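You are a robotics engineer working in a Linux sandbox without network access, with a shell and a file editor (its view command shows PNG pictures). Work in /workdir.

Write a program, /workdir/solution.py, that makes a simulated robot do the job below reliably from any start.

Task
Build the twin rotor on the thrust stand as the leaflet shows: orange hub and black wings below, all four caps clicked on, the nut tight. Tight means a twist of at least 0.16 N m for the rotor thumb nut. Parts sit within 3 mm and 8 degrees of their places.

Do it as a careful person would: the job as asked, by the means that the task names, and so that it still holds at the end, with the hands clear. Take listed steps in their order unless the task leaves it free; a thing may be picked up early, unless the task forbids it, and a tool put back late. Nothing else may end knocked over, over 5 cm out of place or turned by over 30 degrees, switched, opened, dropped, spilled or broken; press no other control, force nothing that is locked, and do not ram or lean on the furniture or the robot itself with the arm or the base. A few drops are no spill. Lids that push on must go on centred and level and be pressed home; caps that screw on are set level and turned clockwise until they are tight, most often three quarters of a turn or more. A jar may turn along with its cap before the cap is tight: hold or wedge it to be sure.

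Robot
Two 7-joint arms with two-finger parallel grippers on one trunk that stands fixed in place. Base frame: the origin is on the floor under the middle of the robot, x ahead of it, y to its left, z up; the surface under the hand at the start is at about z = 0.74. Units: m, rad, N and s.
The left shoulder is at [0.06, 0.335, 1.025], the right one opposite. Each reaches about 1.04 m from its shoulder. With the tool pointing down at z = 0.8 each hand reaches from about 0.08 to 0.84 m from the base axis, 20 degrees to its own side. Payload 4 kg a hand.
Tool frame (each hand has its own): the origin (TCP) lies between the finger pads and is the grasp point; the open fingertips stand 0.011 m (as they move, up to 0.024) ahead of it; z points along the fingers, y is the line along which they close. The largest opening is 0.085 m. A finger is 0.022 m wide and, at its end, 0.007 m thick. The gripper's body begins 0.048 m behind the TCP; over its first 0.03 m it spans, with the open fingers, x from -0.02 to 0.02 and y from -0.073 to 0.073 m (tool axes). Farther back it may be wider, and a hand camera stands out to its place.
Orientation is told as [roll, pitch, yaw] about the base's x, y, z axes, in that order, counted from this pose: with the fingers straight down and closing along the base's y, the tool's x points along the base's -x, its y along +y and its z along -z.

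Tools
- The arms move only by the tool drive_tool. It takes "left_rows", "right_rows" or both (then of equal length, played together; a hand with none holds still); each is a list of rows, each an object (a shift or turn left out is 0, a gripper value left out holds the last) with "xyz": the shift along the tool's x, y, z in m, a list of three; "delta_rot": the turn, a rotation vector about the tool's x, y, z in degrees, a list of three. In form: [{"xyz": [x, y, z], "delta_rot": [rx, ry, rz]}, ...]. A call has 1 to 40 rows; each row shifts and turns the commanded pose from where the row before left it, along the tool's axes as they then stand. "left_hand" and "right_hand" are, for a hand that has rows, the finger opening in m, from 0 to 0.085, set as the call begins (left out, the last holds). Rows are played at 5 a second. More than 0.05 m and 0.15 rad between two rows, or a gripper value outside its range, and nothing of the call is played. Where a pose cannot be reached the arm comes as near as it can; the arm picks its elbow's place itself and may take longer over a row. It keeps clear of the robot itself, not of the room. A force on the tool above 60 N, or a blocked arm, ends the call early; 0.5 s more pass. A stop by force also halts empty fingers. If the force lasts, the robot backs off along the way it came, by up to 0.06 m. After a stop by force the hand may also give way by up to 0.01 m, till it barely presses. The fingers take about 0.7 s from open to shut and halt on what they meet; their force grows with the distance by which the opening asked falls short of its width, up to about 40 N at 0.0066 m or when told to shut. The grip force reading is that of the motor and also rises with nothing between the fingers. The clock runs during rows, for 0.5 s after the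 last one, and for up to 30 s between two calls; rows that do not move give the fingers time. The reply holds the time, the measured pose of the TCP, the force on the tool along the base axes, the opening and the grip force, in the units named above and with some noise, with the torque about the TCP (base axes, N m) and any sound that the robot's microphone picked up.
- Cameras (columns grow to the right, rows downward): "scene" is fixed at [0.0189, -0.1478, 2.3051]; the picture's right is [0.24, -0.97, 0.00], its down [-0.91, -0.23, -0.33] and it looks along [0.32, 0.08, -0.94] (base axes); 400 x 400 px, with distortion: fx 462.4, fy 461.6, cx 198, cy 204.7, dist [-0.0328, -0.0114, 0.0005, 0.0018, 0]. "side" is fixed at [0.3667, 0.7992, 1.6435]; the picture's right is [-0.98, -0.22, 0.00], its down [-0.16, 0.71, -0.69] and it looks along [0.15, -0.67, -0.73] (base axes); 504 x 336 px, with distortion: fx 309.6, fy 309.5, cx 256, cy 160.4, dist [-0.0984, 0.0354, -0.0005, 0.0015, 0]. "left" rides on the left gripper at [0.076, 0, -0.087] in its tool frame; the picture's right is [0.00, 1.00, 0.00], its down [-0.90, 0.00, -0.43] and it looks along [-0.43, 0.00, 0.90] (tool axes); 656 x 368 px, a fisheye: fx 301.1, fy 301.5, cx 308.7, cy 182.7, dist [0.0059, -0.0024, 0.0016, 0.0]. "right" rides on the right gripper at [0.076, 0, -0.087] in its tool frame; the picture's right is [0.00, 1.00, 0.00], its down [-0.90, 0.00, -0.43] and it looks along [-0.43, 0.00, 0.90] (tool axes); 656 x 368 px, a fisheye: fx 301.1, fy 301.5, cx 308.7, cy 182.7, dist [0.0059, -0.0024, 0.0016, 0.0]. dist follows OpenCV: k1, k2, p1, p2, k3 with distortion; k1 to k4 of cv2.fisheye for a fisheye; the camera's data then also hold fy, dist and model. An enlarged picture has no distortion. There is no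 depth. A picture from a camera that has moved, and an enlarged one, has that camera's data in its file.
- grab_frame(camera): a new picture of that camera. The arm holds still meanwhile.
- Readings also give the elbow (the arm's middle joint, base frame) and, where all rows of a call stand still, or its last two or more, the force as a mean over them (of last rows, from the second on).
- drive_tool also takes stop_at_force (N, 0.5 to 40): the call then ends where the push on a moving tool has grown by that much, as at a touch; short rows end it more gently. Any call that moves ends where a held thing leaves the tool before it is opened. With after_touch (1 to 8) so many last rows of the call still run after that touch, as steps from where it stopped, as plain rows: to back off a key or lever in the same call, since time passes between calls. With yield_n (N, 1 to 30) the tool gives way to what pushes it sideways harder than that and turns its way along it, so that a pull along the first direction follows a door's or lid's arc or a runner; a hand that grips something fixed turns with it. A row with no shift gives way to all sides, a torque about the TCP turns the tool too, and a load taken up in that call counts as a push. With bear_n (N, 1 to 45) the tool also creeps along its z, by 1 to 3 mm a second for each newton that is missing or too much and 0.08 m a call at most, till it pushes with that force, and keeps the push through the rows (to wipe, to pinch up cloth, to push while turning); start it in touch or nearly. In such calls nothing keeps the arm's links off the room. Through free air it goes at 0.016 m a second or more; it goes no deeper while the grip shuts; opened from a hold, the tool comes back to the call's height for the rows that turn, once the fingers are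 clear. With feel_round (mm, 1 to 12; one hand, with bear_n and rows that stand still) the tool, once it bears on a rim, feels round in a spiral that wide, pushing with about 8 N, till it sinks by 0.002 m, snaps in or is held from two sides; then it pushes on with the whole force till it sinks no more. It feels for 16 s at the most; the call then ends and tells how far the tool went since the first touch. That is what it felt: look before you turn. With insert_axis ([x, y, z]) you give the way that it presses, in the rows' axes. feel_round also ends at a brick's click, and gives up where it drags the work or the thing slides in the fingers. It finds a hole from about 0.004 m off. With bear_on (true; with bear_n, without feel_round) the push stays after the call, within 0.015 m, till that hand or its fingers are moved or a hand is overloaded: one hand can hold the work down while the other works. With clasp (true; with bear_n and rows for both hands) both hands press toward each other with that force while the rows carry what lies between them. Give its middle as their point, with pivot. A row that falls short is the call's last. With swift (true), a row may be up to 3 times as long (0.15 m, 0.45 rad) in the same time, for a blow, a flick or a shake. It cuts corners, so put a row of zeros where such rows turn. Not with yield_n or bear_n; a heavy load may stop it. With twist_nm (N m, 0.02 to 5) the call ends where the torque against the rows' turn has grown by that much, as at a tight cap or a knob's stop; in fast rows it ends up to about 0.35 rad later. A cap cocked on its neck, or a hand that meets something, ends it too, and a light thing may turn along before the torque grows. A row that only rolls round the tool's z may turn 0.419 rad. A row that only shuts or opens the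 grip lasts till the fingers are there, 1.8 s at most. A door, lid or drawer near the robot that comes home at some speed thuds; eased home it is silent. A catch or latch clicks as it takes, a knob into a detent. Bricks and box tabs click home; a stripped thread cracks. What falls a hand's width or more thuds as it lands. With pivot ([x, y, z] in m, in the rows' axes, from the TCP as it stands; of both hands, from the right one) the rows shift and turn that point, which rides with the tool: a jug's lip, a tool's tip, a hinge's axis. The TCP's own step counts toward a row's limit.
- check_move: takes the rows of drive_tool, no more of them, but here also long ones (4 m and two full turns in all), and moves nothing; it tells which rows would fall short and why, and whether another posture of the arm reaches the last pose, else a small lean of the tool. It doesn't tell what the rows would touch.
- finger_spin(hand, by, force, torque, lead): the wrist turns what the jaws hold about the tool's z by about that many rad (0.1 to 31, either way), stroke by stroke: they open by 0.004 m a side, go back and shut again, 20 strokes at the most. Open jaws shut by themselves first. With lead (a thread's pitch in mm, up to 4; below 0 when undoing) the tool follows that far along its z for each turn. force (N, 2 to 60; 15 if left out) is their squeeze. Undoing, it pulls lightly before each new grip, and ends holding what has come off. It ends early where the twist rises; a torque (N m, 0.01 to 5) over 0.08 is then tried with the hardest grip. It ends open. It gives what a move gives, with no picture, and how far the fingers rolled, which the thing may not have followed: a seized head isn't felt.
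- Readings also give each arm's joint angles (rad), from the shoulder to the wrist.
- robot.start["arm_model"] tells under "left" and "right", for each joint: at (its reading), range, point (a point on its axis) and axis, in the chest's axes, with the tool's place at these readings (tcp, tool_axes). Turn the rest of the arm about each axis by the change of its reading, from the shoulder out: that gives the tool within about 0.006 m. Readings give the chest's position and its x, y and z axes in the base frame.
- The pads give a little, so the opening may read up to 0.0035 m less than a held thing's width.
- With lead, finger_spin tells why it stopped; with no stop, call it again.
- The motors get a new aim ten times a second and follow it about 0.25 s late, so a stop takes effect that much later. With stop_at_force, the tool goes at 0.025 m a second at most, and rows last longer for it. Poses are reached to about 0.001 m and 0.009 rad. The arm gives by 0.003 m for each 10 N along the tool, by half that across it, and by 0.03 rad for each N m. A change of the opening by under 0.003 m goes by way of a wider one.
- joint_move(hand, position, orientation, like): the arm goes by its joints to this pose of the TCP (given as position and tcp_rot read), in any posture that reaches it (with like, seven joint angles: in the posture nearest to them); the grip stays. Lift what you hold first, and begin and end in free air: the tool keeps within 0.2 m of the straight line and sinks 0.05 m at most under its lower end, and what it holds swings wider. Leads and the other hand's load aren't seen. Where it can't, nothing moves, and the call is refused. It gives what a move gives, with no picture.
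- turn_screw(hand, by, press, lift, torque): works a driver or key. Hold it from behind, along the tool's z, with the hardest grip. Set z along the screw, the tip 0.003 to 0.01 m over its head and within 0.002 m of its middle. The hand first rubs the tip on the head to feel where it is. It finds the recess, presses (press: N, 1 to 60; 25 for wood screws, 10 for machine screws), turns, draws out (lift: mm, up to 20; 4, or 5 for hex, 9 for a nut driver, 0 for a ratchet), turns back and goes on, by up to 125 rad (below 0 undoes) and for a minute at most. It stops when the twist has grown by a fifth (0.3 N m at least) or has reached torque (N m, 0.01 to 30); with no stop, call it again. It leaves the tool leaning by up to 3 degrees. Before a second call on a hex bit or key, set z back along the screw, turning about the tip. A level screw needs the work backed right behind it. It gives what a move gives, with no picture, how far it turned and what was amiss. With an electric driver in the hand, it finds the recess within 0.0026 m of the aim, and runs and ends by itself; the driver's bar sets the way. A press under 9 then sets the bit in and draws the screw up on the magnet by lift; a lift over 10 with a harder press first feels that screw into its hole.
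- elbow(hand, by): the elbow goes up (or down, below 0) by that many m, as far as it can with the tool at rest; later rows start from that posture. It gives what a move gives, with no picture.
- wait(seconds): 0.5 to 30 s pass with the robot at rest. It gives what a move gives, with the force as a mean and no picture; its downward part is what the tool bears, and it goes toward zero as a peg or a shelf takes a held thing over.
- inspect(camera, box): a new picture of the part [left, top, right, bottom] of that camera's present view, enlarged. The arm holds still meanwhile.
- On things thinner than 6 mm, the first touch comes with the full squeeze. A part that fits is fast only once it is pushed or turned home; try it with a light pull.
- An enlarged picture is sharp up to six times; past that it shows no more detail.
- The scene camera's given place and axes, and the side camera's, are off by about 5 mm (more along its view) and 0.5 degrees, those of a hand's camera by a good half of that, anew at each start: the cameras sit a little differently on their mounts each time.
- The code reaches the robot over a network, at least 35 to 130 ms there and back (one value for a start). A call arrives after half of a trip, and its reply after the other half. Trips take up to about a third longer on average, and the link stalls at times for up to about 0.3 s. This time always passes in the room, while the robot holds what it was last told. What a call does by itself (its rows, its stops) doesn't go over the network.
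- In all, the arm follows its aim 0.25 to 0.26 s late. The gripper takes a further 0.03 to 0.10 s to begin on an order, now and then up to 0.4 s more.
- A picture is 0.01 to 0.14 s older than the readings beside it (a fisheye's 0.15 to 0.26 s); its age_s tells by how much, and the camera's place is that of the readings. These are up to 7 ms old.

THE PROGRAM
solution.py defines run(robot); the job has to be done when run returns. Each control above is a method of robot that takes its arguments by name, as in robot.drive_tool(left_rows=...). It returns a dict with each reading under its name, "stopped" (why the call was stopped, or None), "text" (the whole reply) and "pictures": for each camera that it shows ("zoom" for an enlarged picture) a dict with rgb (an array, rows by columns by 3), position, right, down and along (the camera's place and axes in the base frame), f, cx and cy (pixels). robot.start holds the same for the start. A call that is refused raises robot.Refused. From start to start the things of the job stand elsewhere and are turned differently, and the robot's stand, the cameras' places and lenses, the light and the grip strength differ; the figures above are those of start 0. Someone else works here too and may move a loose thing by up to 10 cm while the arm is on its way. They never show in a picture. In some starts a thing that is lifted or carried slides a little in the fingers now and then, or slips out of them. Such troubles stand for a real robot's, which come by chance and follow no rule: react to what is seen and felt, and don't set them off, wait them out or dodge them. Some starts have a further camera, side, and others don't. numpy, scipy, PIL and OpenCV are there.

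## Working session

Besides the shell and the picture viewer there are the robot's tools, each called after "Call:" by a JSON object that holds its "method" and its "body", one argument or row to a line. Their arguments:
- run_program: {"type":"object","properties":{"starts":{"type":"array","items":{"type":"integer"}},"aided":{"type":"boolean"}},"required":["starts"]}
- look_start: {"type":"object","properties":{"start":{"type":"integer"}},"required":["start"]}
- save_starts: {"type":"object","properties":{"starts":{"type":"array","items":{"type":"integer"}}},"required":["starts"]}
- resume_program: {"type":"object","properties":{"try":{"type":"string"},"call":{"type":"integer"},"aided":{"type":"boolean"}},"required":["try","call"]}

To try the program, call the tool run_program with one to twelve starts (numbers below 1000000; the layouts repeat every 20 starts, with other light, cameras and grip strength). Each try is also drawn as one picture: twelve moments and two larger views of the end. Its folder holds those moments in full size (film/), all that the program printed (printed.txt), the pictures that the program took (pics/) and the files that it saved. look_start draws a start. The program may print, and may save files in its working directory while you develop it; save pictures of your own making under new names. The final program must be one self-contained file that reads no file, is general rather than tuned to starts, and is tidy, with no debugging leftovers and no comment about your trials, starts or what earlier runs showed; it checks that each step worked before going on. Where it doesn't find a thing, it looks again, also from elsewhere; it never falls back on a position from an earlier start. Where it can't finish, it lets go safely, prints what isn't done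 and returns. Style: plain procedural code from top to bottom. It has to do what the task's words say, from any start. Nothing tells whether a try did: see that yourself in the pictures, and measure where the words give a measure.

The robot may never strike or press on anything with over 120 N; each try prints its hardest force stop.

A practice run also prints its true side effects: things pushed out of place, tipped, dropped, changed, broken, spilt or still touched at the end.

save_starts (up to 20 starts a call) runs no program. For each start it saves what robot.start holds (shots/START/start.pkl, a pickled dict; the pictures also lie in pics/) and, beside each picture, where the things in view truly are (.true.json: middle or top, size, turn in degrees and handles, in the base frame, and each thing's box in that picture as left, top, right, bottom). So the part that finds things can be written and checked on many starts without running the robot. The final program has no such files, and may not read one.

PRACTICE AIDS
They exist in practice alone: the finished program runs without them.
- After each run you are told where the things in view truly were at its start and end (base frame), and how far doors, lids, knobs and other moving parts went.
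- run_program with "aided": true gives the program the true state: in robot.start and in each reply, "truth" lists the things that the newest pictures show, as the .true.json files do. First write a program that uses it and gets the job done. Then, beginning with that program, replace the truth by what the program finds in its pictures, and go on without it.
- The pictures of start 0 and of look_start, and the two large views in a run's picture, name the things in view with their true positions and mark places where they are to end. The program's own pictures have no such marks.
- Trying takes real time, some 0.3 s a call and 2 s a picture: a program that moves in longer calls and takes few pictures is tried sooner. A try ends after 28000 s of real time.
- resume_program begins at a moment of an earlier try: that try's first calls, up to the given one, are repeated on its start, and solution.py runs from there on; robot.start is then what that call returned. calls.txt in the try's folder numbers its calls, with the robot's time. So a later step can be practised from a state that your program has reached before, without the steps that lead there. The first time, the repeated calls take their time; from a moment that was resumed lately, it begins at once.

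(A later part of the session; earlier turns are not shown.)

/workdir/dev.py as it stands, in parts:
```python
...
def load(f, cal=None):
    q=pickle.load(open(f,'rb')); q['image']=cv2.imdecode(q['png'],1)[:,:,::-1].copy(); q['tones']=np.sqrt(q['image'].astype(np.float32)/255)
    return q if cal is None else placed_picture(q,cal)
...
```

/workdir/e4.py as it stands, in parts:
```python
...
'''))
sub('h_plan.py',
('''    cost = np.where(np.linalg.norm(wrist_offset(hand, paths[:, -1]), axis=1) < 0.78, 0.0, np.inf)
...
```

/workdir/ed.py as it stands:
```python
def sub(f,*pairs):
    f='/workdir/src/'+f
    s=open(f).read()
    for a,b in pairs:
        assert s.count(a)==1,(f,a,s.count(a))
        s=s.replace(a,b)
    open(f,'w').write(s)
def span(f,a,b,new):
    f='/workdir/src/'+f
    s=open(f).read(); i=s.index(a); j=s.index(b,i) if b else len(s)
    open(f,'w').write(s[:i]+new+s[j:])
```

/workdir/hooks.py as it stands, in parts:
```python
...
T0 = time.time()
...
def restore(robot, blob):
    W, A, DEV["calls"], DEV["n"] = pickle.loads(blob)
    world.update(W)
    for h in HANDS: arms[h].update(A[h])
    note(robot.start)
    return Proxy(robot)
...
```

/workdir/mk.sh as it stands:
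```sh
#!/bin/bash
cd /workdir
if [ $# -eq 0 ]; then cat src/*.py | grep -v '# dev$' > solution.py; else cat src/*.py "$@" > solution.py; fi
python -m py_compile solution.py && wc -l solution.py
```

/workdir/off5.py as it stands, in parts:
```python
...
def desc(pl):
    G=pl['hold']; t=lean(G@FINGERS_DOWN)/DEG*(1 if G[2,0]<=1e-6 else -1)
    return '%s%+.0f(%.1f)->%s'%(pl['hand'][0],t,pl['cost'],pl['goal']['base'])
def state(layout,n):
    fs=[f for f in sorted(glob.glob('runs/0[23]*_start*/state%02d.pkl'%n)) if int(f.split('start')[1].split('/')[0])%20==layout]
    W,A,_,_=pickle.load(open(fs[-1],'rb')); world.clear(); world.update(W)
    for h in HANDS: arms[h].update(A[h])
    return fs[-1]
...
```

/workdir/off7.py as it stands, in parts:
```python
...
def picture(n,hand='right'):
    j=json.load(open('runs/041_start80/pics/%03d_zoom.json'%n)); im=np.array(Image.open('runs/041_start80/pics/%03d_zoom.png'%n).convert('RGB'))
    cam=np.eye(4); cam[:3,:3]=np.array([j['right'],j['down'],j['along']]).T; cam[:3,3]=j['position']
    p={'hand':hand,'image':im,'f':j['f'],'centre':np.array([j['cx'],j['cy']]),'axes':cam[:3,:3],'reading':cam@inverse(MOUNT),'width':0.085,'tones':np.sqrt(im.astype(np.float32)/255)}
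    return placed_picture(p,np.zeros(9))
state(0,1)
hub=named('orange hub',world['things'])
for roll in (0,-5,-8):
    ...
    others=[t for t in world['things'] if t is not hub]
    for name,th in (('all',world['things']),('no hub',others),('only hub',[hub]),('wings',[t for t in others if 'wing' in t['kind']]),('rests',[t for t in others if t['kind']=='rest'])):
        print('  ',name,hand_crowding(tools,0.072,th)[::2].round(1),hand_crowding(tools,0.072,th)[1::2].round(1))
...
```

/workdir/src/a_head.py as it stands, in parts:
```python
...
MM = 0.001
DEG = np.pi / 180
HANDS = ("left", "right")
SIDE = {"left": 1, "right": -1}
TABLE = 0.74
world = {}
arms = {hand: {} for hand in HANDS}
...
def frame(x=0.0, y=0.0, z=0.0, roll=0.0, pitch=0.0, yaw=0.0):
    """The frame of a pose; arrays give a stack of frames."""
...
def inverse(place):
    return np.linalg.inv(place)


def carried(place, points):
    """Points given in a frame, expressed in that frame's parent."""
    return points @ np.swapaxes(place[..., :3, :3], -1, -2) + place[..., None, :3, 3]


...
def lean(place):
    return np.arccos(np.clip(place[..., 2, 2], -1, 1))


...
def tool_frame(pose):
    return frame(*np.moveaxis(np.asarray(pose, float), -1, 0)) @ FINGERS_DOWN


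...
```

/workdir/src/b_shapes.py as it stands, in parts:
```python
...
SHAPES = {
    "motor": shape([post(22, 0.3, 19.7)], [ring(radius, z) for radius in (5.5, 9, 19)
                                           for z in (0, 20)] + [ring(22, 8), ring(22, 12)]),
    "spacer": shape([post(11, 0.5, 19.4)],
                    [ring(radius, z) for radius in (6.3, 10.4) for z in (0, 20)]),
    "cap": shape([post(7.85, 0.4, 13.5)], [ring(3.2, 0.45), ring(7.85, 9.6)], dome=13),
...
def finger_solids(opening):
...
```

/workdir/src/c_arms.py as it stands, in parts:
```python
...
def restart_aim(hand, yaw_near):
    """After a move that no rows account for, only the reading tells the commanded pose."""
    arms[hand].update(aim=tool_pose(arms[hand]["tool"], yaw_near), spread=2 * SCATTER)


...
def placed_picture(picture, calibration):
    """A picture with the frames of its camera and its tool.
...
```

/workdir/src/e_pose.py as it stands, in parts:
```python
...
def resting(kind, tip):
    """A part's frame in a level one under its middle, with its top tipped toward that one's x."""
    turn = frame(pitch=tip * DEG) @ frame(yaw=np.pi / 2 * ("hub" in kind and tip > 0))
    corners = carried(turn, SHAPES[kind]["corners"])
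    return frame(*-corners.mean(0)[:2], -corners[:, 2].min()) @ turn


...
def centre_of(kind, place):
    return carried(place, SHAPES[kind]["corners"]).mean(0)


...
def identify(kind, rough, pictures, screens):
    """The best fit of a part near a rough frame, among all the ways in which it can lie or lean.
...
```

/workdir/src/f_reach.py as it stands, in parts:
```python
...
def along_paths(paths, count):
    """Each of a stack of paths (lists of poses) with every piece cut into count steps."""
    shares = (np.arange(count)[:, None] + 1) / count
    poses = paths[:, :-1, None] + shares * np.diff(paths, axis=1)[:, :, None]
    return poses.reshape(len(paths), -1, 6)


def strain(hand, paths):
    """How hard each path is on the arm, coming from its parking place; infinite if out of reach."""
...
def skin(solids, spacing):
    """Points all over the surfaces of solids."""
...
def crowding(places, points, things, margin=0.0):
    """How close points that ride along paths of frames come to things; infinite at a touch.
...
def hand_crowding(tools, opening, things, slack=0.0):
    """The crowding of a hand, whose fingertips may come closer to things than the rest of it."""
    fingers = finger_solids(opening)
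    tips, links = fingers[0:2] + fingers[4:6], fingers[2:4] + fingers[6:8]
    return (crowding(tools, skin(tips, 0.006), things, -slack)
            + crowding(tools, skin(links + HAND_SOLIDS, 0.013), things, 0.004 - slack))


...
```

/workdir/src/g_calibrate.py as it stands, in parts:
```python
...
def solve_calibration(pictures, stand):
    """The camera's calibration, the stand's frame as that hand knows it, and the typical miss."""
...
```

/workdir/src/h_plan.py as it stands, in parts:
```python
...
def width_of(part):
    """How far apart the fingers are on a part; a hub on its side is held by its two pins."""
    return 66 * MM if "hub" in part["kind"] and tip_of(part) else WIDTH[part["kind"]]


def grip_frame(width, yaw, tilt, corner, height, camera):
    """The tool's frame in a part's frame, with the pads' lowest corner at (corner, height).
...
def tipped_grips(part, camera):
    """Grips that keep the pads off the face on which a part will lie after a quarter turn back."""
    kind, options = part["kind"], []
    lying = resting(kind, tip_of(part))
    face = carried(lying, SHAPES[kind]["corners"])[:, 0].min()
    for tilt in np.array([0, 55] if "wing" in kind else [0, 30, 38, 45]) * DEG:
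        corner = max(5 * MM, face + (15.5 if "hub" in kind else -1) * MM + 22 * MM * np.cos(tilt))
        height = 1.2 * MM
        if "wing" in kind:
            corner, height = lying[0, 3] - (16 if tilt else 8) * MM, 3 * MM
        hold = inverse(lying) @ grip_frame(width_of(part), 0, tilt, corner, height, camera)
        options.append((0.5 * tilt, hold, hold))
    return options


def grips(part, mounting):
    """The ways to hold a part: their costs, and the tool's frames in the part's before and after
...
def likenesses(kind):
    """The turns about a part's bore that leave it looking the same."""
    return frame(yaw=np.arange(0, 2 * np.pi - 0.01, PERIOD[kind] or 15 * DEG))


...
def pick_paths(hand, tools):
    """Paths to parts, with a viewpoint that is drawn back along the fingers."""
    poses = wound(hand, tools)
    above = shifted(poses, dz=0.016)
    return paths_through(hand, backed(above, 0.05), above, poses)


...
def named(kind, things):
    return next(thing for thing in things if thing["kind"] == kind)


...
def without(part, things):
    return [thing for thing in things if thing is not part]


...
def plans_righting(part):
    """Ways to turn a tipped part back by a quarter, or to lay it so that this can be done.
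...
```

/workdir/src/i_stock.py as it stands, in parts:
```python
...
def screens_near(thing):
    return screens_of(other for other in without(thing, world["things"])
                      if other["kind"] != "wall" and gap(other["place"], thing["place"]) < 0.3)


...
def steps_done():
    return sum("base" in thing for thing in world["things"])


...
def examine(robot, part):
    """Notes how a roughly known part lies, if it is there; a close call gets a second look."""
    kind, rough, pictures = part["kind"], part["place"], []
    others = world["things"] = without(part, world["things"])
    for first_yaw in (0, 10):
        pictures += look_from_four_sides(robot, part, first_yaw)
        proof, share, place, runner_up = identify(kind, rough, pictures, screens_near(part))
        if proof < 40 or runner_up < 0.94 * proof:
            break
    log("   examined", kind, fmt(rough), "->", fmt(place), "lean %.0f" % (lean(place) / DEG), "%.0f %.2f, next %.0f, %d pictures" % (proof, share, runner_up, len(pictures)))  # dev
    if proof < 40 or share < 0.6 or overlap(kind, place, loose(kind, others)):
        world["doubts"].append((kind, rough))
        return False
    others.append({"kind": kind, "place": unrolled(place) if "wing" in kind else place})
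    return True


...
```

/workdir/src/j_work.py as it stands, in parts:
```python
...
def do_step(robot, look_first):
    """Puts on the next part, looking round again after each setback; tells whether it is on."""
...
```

```bash
cd /workdir && cat > off8.py <<'E'
src=open('off7.py').read().split("state(0,1)")[0]; exec(src)
state(0,1)
cal,place,miss=solve_calibration([picture(n) for n in (57,60,63,66,68)],world['stand']); print(cal*1000,place[:3,3],miss)
hub=named('orange hub',world['things']); world['things']=without(hub,world['things'])
def fm(T): return (T[:3,3]*1000).round(1),Rotation.from_matrix(T[:3,:3]).as_euler('xyz',degrees=True).round(1)
for ns in [(164,166,168,170),(333,335,337,339)][int(sys.argv[1]):][:1]:
    P=[placed_picture(picture(n),cal) for n in ns]; part={'kind':'orange hub','place':frame(0.481,-0.299,TABLE)}
    t0=time.time(); proof,share,place,ru=identify('orange hub',part['place']@frame(z=-0.0),P,screens_near(part))
    print(proof,share,ru,fm(place),'lean %.0f'%(lean(place)/DEG),centre_of('orange hub',place),'%.0fs'%(time.time()-t0))
    part['place']=place; world['things'].append(part); hub=part
    pickle.dump(place,open('hub80_%s.pkl'%sys.argv[1],'wb'))
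    print([desc(p) for p in plans_righting(part)[:3]])
    efforts,grasps,holds=grips(hub,False); turns=likenesses('orange hub')
    opened=(turns@grasps[:,None]).reshape(-1,4,4); held=np.repeat(inverse(holds),len(turns),0)
    paths=pick_paths('right',hub['place']@opened); tools=tool_frame(along_paths(paths,4))
    others=[t for t in world['things'] if t is not hub]
    for name,th in (('all',world['things']),('none',[]),('only hub',[hub]),('wings',[t for t in others if 'wing' in t['kind']]),('rests',[t for t in others if t['kind']=='rest'])):
        print('  ',name,hand_crowding(tools,0.072,th)[::2].round(1),hand_crowding(tools,0.072,th)[1::2].round(1))
    print('   strain',strain('right',paths).round(1))
    print('   load',crowding(tool_frame(along_paths(paths[:,:-1],16))@held[:,None],skin(SHAPES['orange hub']['bulk'],0.008),others).round(1))
E
(timeout 100 python off8.py 0 > o8a.txt 2>&1 & timeout 100 python off8.py 1 > o8b.txt 2>&1; wait); cat o8a.txt o8b.txt
```

```text
[ 3.132  1.668  1.152 -1.466  1.464  1.614  0.559  0.788 -0.358] [0.554 0.019 0.74 ] 0.00012878250459772707
557.1742502795964 0.9166666666666666 -79.28386230759423 (array([ 464.3, -304.7,  759.5]), array([104.5,   5.9, 108.9])) lean 104 [ 0.48  -0.3    0.755] 14s
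[]
   all [inf inf inf inf inf 1.4 1.1 1.3] [inf inf inf inf inf inf inf inf]
   none [0.6 0.6 inf inf 0.6 0.5 0.5 0.4] [inf inf inf inf inf inf inf inf]
   only hub [inf 1.4 inf inf inf 1.4 1.1 1. ] [inf inf inf inf inf inf inf inf]
   wings [0.6 0.6 inf inf 0.6 0.5 0.5 0.4] [inf inf inf inf inf inf inf inf]
   rests [0.6 inf inf inf 0.6 0.5 0.5 0.7] [inf inf inf inf inf inf inf inf]
   strain [0.2 inf inf inf inf inf inf inf 1.2 inf inf inf inf inf inf inf]
   load [ 0. inf  0. inf  0. inf  0. inf  0. inf  0. inf  0. inf  0. inf]
[ 3.132  1.668  1.152 -1.466  1.464  1.614  0.559  0.788 -0.358] [0.554 0.019 0.74 ] 0.00012878250459772707
533.5686146147532 0.8584474885844748 -183.6448923712777 (array([ 464.5, -304.8,  759.8]), array([104.3,   5.7, 108.9])) lean 104 [ 0.48  -0.3    0.756] 15s
[]
   all [inf 2.1 inf inf inf 1.3 1.  1.2] [inf inf inf inf inf inf inf inf]
   none [0.5 0.5 inf inf 0.5 0.4 0.4 0.4] [inf inf inf inf inf inf inf inf]
   only hub [inf 1.3 inf inf inf 1.3 1.  0.9] [inf inf inf inf inf inf inf inf]
   wings [0.5 0.5 inf inf 0.5 0.4 0.4 0.4] [inf inf inf inf inf inf inf inf]
   rests [0.5 1.2 inf inf 0.5 0.4 0.4 0.6] [inf inf inf inf inf inf inf inf]
   strain [0.2 inf inf inf inf inf inf inf 1.1 inf inf inf inf inf inf inf]
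   load [ 0. inf  0. inf  0. inf  0. inf  0. inf  0. inf  0. inf  0. inf]
```

```bash
cd /workdir && python - <<'E'
from ed import sub
sub('h_plan.py',
('''    """Grips that keep the pads off the face on which a part will lie after a quarter turn back."""
''','''    """Grips that keep the pads off the face on which a part will lie after a quarter turn back.

    A hub has one more, higher and nearer to the ends of its pins, in case it leans on something.
    """
'''),
('''        options.append((0.5 * tilt, hold, hold))
''','''        options.append((0.5 * tilt, hold, hold))
    if "hub" in kind:
        hold = inverse(lying) @ grip_frame(width_of(part), 0, 0, face + 42 * MM, 6 * MM, camera)
        options.append((1.5, hold, hold))
'''))
E
cat > off9.py <<'E'
src=open('off7.py').read().split("state(0,1)")[0]; exec(src)
state(0,1)
cals={h:solve_calibration([picture(n,h) for n in ns],world['stand']) for h,ns in (('left',(39,42,45,48,51)),('right',(57,60,63,66,68)))}
for h in HANDS: arms[h].update(calibration=cals[h][0],stand=cals[h][1]); print(cals[h][1][:3,3],cals[h][2])
old=world['stand'].copy(); world['stand'][:2,3]=np.mean([cals[h][1][:2,3] for h in HANDS],0)
for t in world['things']:
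    if t.get('mounted'): t['place'][:2,3]=world['stand'][:2,3]
hub=named('orange hub',world['things']); things=world['things']; world['things']=without(hub,things)
pickle.dump((dict(world),arms,83,20),open('state80.pkl','wb')); world['things']=things
for k in (0,1):
    hub['place']=pickle.load(open('hub80_%d.pkl'%k,'rb'))
    pl=plans_righting(hub); print([(desc(p),p['grip'],p['goal']['tip'],p['goal']['seat'][:2,3].round(2)) for p in pl[:3]])
    if pl:
        p=pl[0]; print('lowest fingertip',(carried(tool_frame(p['fetch'][-1]),skin(finger_solids(p['opening']),0.006))[:,2].min()-TABLE)*1000,p['opening'])
hub['place']=frame(0.481,-0.299,TABLE,yaw=19*DEG)@resting('orange hub',90); print('flat',[(desc(p),p['grip']) for p in plans_righting(hub)[:3]])
E
timeout 100 python off9.py
```

```text
[0.555 0.019 0.74 ] 6.39794549555597e-05
[0.554 0.019 0.74 ] 0.00012878250459772707
[('r-90(4.5)->table', 4, 90, array([ 0.39, -0.27])), ('r+90(5.6)->table', 9, 90, array([ 0.39, -0.27]))]
lowest fingertip 2.9460004886784352 0.078
[('r-90(4.4)->table', 4, 90, array([ 0.39, -0.27])), ('r+90(5.5)->table', 9, 90, array([ 0.39, -0.27]))]
lowest fingertip 3.492702441742379 0.078
flat [('r-60(6.8)->table', 1)]
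```

```bash
cd /workdir && cat > r5.py <<'E'


def run(robot):
    robot = restore(robot, open("/workdir/state80.pkl", "rb").read())
    for hand in HANDS:
        restart_aim(hand, 2.6 * SIDE[hand]); arms[hand].update(way=[], load=None); arms[hand].pop("grey")
    global choose_plan
    _choose = choose_plan
    def choose_plan(robot, failures):
        if time.time() - T0 > 520: raise SystemExit
        return _choose(robot, failures)
    try: print(do_step(robot, True))
    except SystemExit: print("time limit of this test")
    print("steps %d" % steps_done())
E
./mk.sh hooks.py r5.py
```

```text
2445 solution.py
```

Call:
{"method": "resume_program", "body": {
  "try": "041_start80",
  "call": 82
}}

```text
start 80: the program ran to its end; ended at 627 s after 153 calls; force stops 0; side effects: none; picture: runs/042_start80/film.png
truly, at the start (base frame, m): ring motor middle [0.381, -0.043, 0.75], turned 1.0 degrees; orange rotor hub middle [0.617, 0.228, 0.757], turned 19.0 degrees; black rotor wing middle [0.385, 0.061, 0.744], turned 1.0 degrees; black rotor wing middle [0.483, 0.388, 0.746], turned 78.0 degrees; spacer sleeve middle [0.477, -0.072, 0.75], turned 12.0 degrees; ring motor middle [0.479, 0.124, 0.75], turned 113.0 degrees; blue rotor hub middle [0.614, -0.453, 0.757], turned 102.0 degrees; white rotor wing middle [0.443, -0.418, 0.744], turned -115.0 degrees; white rotor wing middle [0.79, -0.267, 0.744], turned -72.0 degrees; solar panel middle [0.757, 0.002, 0.748], turned -19.0 degrees; pin cap middle [0.56, 0.419, 0.747], turned 77.0 degrees; pin cap middle [0.362, 0.119, 0.747], turned -121.0 degrees; pin cap middle [0.334, -0.174, 0.747], turned 17.0 degrees; pin cap middle [0.476, -0.017, 0.747], turned -136.0 degrees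; rotor thumb nut middle [0.648, 0.032, 0.748], turned -130.0 degrees; wing rest middle [0.47, 0.249, 0.745], turned 78.0 degrees
truly, at the end (base frame, m): ring motor middle [0.381, -0.043, 0.75], turned 1.0 degrees; orange rotor hub middle [0.457, -0.337, 0.751], turned -131.0 degrees; black rotor wing middle [0.385, 0.061, 0.744], turned 1.0 degrees; black rotor wing middle [0.483, 0.388, 0.746], turned 78.0 degrees; spacer sleeve middle [0.477, -0.072, 0.75], turned 12.0 degrees; ring motor middle [0.555, 0.02, 0.79], turned 112.0 degrees; blue rotor hub middle [0.614, -0.453, 0.757], turned 102.0 degrees; white rotor wing middle [0.44, -0.422, 0.744], turned -120.0 degrees; white rotor wing middle [0.79, -0.267, 0.744], turned -72.0 degrees; solar panel middle [0.757, 0.002, 0.748], turned -19.0 degrees; pin cap middle [0.56, 0.419, 0.747], turned 77.0 degrees; pin cap middle [0.362, 0.119, 0.747], turned -121.0 degrees; pin cap middle [0.334, -0.174, 0.747], turned 17.0 degrees; pin cap middle [0.476, -0.017, 0.747], turned -136.0 degrees; rotor thumb nut middle [0.648, 0.032, 0.748], turned -130.0 degrees
orange hub: stopped in row 14 (right hand): the held thing left the tool
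time limit of this test
steps 1
```

```bash
cd /workdir && ./mk.sh && awk 'length>100' solution.py; diff old/solution_041.py solution.py; md5sum solution.py; cut -c1-190 runs/042_start80/detail.txt | grep -v identify | tail -30
```

```text
2333 solution.py
1245c1245,1248
<     """Grips that keep the pads off the face on which a part will lie after a quarter turn back."""
---
>     """Grips that keep the pads off the face on which a part will lie after a quarter turn back.
> 
>     A hub has one more, higher and nearer to the ends of its pins, in case it leans on something.
>     """
1255a1259,1261
>     if "hub" in kind:
>         hold = inverse(lying) @ grip_frame(width_of(part), 0, 0, face + 42 * MM, 6 * MM, camera)
>         options.append((1.5, hold, hold))
747fd1cf1b795c343a688df852086b6a  solution.py
[264/278 c111 #32] leaflet 0.40 [777. 329.]; rest 0.83 [470. 248.]; rest 0.78 [ 584. -254.]; orange hub 0.23 [ 473. -301.]; black wing 0.85 [469. 318.]; black wing 0.81 [315.  60.]; cap 0.89
[310/353 c133 #42] leaflet 0.40 [777. 329.]; rest 0.87 [ 585. -255.]; rest 0.85 [470. 249.]; orange hub 0.24 [ 474. -302.]; black wing 0.83 [315.  60.]; black wing 0.82 [469. 318.]; cap 0.88
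[364/405 c143 #46]    examined orange hub [473.6 -302.3 740.2 | -0.0 -0.0 111.2] -> [465.1 -303.8 757.8 | 104.6 5.7 108.9] lean 105 548 0.90, next -155, 4 pictures
[364/415 c145 #46] orange hub right tilt +0 grip 4 cost 4.7 from [465.1 -303.8 757.8 | 104.6 5.7 108.9] to TABLE [390.0 -270.0 740.0 | 0.0 0.0 135.0] tip 90 -> 90
[385/419 c147 #47]    seen [464.2 -304.6 758.0 | 104.6 5.7 109.3] [0.85] moved [-0.4 -0.1 -1.1 | -0.0 0.3 -0.1]
[392/422 c149 #47]    shut 65.8 [0.4 0.6 2.7] 31.3 [0.8 -0.5 -1.9 | 0.1 0.3 0.0]
[403/432 c152 #47]    lower to -8.0: [0.3 -1.2 1.3 | -0.0 0.1 -0.0] [0.3 1.  0.8] STOP 
[445/476 c166 #51]    examined orange hub [379.2 -258.8 750.1 | 90.0 0.0 45.1] -> [378.8 -259.2 751.4 | 90.6 -0.0 45.0] lean 91 585 0.88, next -252, 4 pictures
[445/483 c168 #51] orange hub right tilt -45 grip 8 cost 5.2 from [378.8 -259.2 751.4 | 90.6 -0.0 45.0] to TABLE [410.0 -230.0 740.0 | 0.0 0.0 45.0] tip 90 -> 0
[464/488 c170 #52]    seen [378.7 -258.5 751.4 | 90.6 -0.0 45.1] [0.87] moved [0.4 -0.1 -0.6 | 0.0 0.0 -0.0]
[470/492 c172 #52]    shut 66.0 [ 0.2  0.7 -0.2] 31.7 [0.5 1.2 -1.6 | -0.1 -0.1 -0.1]
[473/495 c173 #52]    SETBACK stopped in row 14 (right hand): the held thing left the tool
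[522/553 c202 #64] leaflet 0.40 [777. 329.]; rest 0.81 [ 583. -255.]; rest 0.74 [470. 248.]; orange hub 0.26 [ 449. -332.]; black wing 0.87 [470. 318.]; black wing 0.84 [315.  59.]; cap 0.88
[575/631 c226 #74] leaflet 0.40 [777. 329.]; rest 0.87 [ 584. -255.]; rest 0.81 [470. 248.]; orange hub 0.24 [ 449. -331.]; black wing 0.83 [314.  60.]; black wing 0.82 [469. 318.]; cap 0.85
[627/696 c236 #78]    examined orange hub [449.5 -331.3 740.2 | -0.0 -0.0 48.9] -> [444.0 -326.1 751.0 | 89.9 0.1 49.0] lean 90 572 0.88, next -203, 4 pictures
```

Call:
{"method": "run_program", "body": {
  "starts": [81,82]
}}

```text
start 81: the program ran to its end; ended at 1225 s after 454 calls; force stops 0; side effects: none; picture: runs/043_start81/film.png
truly, at the start (base frame, m): ring motor middle [0.55, -0.002, 0.75], turned 149.0 degrees; orange rotor hub middle [0.29, 0.247, 0.757], turned 37.0 degrees; black rotor wing middle [0.478, 0.475, 0.744], turned -75.0 degrees; black rotor wing middle [0.575, 0.4, 0.744], turned 99.0 degrees; spacer sleeve middle [0.48, 0.168, 0.75], turned 140.0 degrees; ring motor middle [0.371, -0.275, 0.75], turned -89.0 degrees; blue rotor hub middle [0.474, -0.409, 0.757], turned -35.0 degrees; white rotor wing middle [0.656, -0.281, 0.744], turned -53.0 degrees; white rotor wing middle [0.248, -0.207, 0.744], turned -73.0 degrees; solar panel middle [0.649, -0.1, 0.748], turned -61.0 degrees; pin cap middle [0.342, 0.119, 0.747], turned 18.0 degrees; pin cap middle [0.265, 0.352, 0.747], turned -111.0 degrees; pin cap middle [0.461, -0.114, 0.747], turned 0.0 degrees; pin cap middle [0.269, -0.407, 0.747], turned -61.0 degrees; rotor thumb nut middle [0.585, 0.112, 0.748], turned -107.0 degrees; wing rest middle [0.485, 0.295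, 0.745], turned 90.0 degrees
truly, at the end (base frame, m): ring motor middle [0.455, 0.02, 0.79], turned 150.0 degrees; orange rotor hub middle [0.455, 0.02, 0.817], turned 89.0 degrees; black rotor wing middle [0.455, -0.08, 0.811], turned -89.0 degrees; black rotor wing middle [0.456, 0.121, 0.811], turned 89.0 degrees; spacer sleeve middle [0.455, 0.02, 0.844], turned 139.0 degrees; ring motor middle [0.455, 0.02, 0.864], turned -87.0 degrees; blue rotor hub middle [0.455, 0.02, 0.891], turned 1.0 degrees; white rotor wing middle [0.556, 0.02, 0.885], turned -1.0 degrees; white rotor wing middle [0.355, 0.021, 0.885], turned 179.0 degrees; solar panel middle [0.455, 0.02, 0.916], turned -90.0 degrees; pin cap middle [0.454, -0.01, 0.825], turned 13.0 degrees; pin cap middle [0.425, 0.02, 0.899], turned 73.0 degrees; pin cap middle [0.455, 0.05, 0.825], turned 0.0 degrees; pin cap middle [0.485, 0.021, 0.899], turned -48.0 degrees; rotor thumb nut middle [0.455, 0.02, 0.933], turned -107.0 degrees; wing rest middle [0.485, 0.295, 0.745], turned 90.0 degrees

start 82: the program ran to its end; ended at 1509 s after 526 calls; force stops 0; side effects: none; picture: runs/043_start82/film.png
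truly, at the start (base frame, m): ring motor middle [0.454, 0.212, 0.75], turned 144.0 degrees; orange rotor hub middle [0.43, 0.473, 0.757], turned 133.0 degrees; black rotor wing middle [0.711, 0.148, 0.744], turned -34.0 degrees; black rotor wing middle [0.763, 0.36, 0.744], turned 79.0 degrees; spacer sleeve middle [0.4, 0.287, 0.75], turned 64.0 degrees; ring motor middle [0.66, -0.077, 0.75], turned 95.0 degrees; blue rotor hub middle [0.788, -0.216, 0.757], turned 101.0 degrees; white rotor wing middle [0.419, -0.256, 0.744], turned -89.0 degrees; white rotor wing middle [0.451, 0.047, 0.744], turned 24.0 degrees; solar panel middle [0.812, -0.098, 0.748], turned -157.0 degrees; pin cap middle [0.601, 0.406, 0.747], turned 15.0 degrees; pin cap middle [0.468, 0.351, 0.747], turned 61.0 degrees; pin cap middle [0.475, -0.392, 0.747], turned 0.0 degrees; pin cap middle [0.587, -0.145, 0.747], turned 55.0 degrees; rotor thumb nut middle [0.511, -0.293, 0.748], turned 108.0 degrees
truly, at the end (base frame, m): ring motor middle [0.605, 0.02, 0.864], turned 141.0 degrees; orange rotor hub middle [0.605, 0.02, 0.817], turned -92.0 degrees; black rotor wing middle [0.604, -0.08, 0.811], turned -90.0 degrees; black rotor wing middle [0.605, 0.121, 0.811], turned 90.0 degrees; spacer sleeve middle [0.605, 0.02, 0.844], turned 78.0 degrees; ring motor middle [0.605, 0.02, 0.79], turned 94.0 degrees; blue rotor hub middle [0.605, 0.02, 0.891], turned 180.0 degrees; white rotor wing middle [0.705, 0.021, 0.885], turned 0.0 degrees; white rotor wing middle [0.504, 0.021, 0.885], turned 179.0 degrees; solar panel middle [0.605, 0.02, 0.916], turned 180.0 degrees; pin cap middle [0.635, 0.02, 0.899], turned 15.0 degrees; pin cap middle [0.606, 0.05, 0.825], turned 63.0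 degrees; pin cap middle [0.604, -0.01, 0.825], turned -1.0 degrees; pin cap middle [0.575, 0.02, 0.899], turned -71.0 degrees; rotor thumb nut middle [0.605, 0.02, 0.933], turned 107.0 degrees
orange hub: stopped in row 17 (left hand): the held thing left the tool
```

```bash
cd /workdir && md5sum solution.py
```

```text
747fd1cf1b795c343a688df852086b6a  solution.py
```

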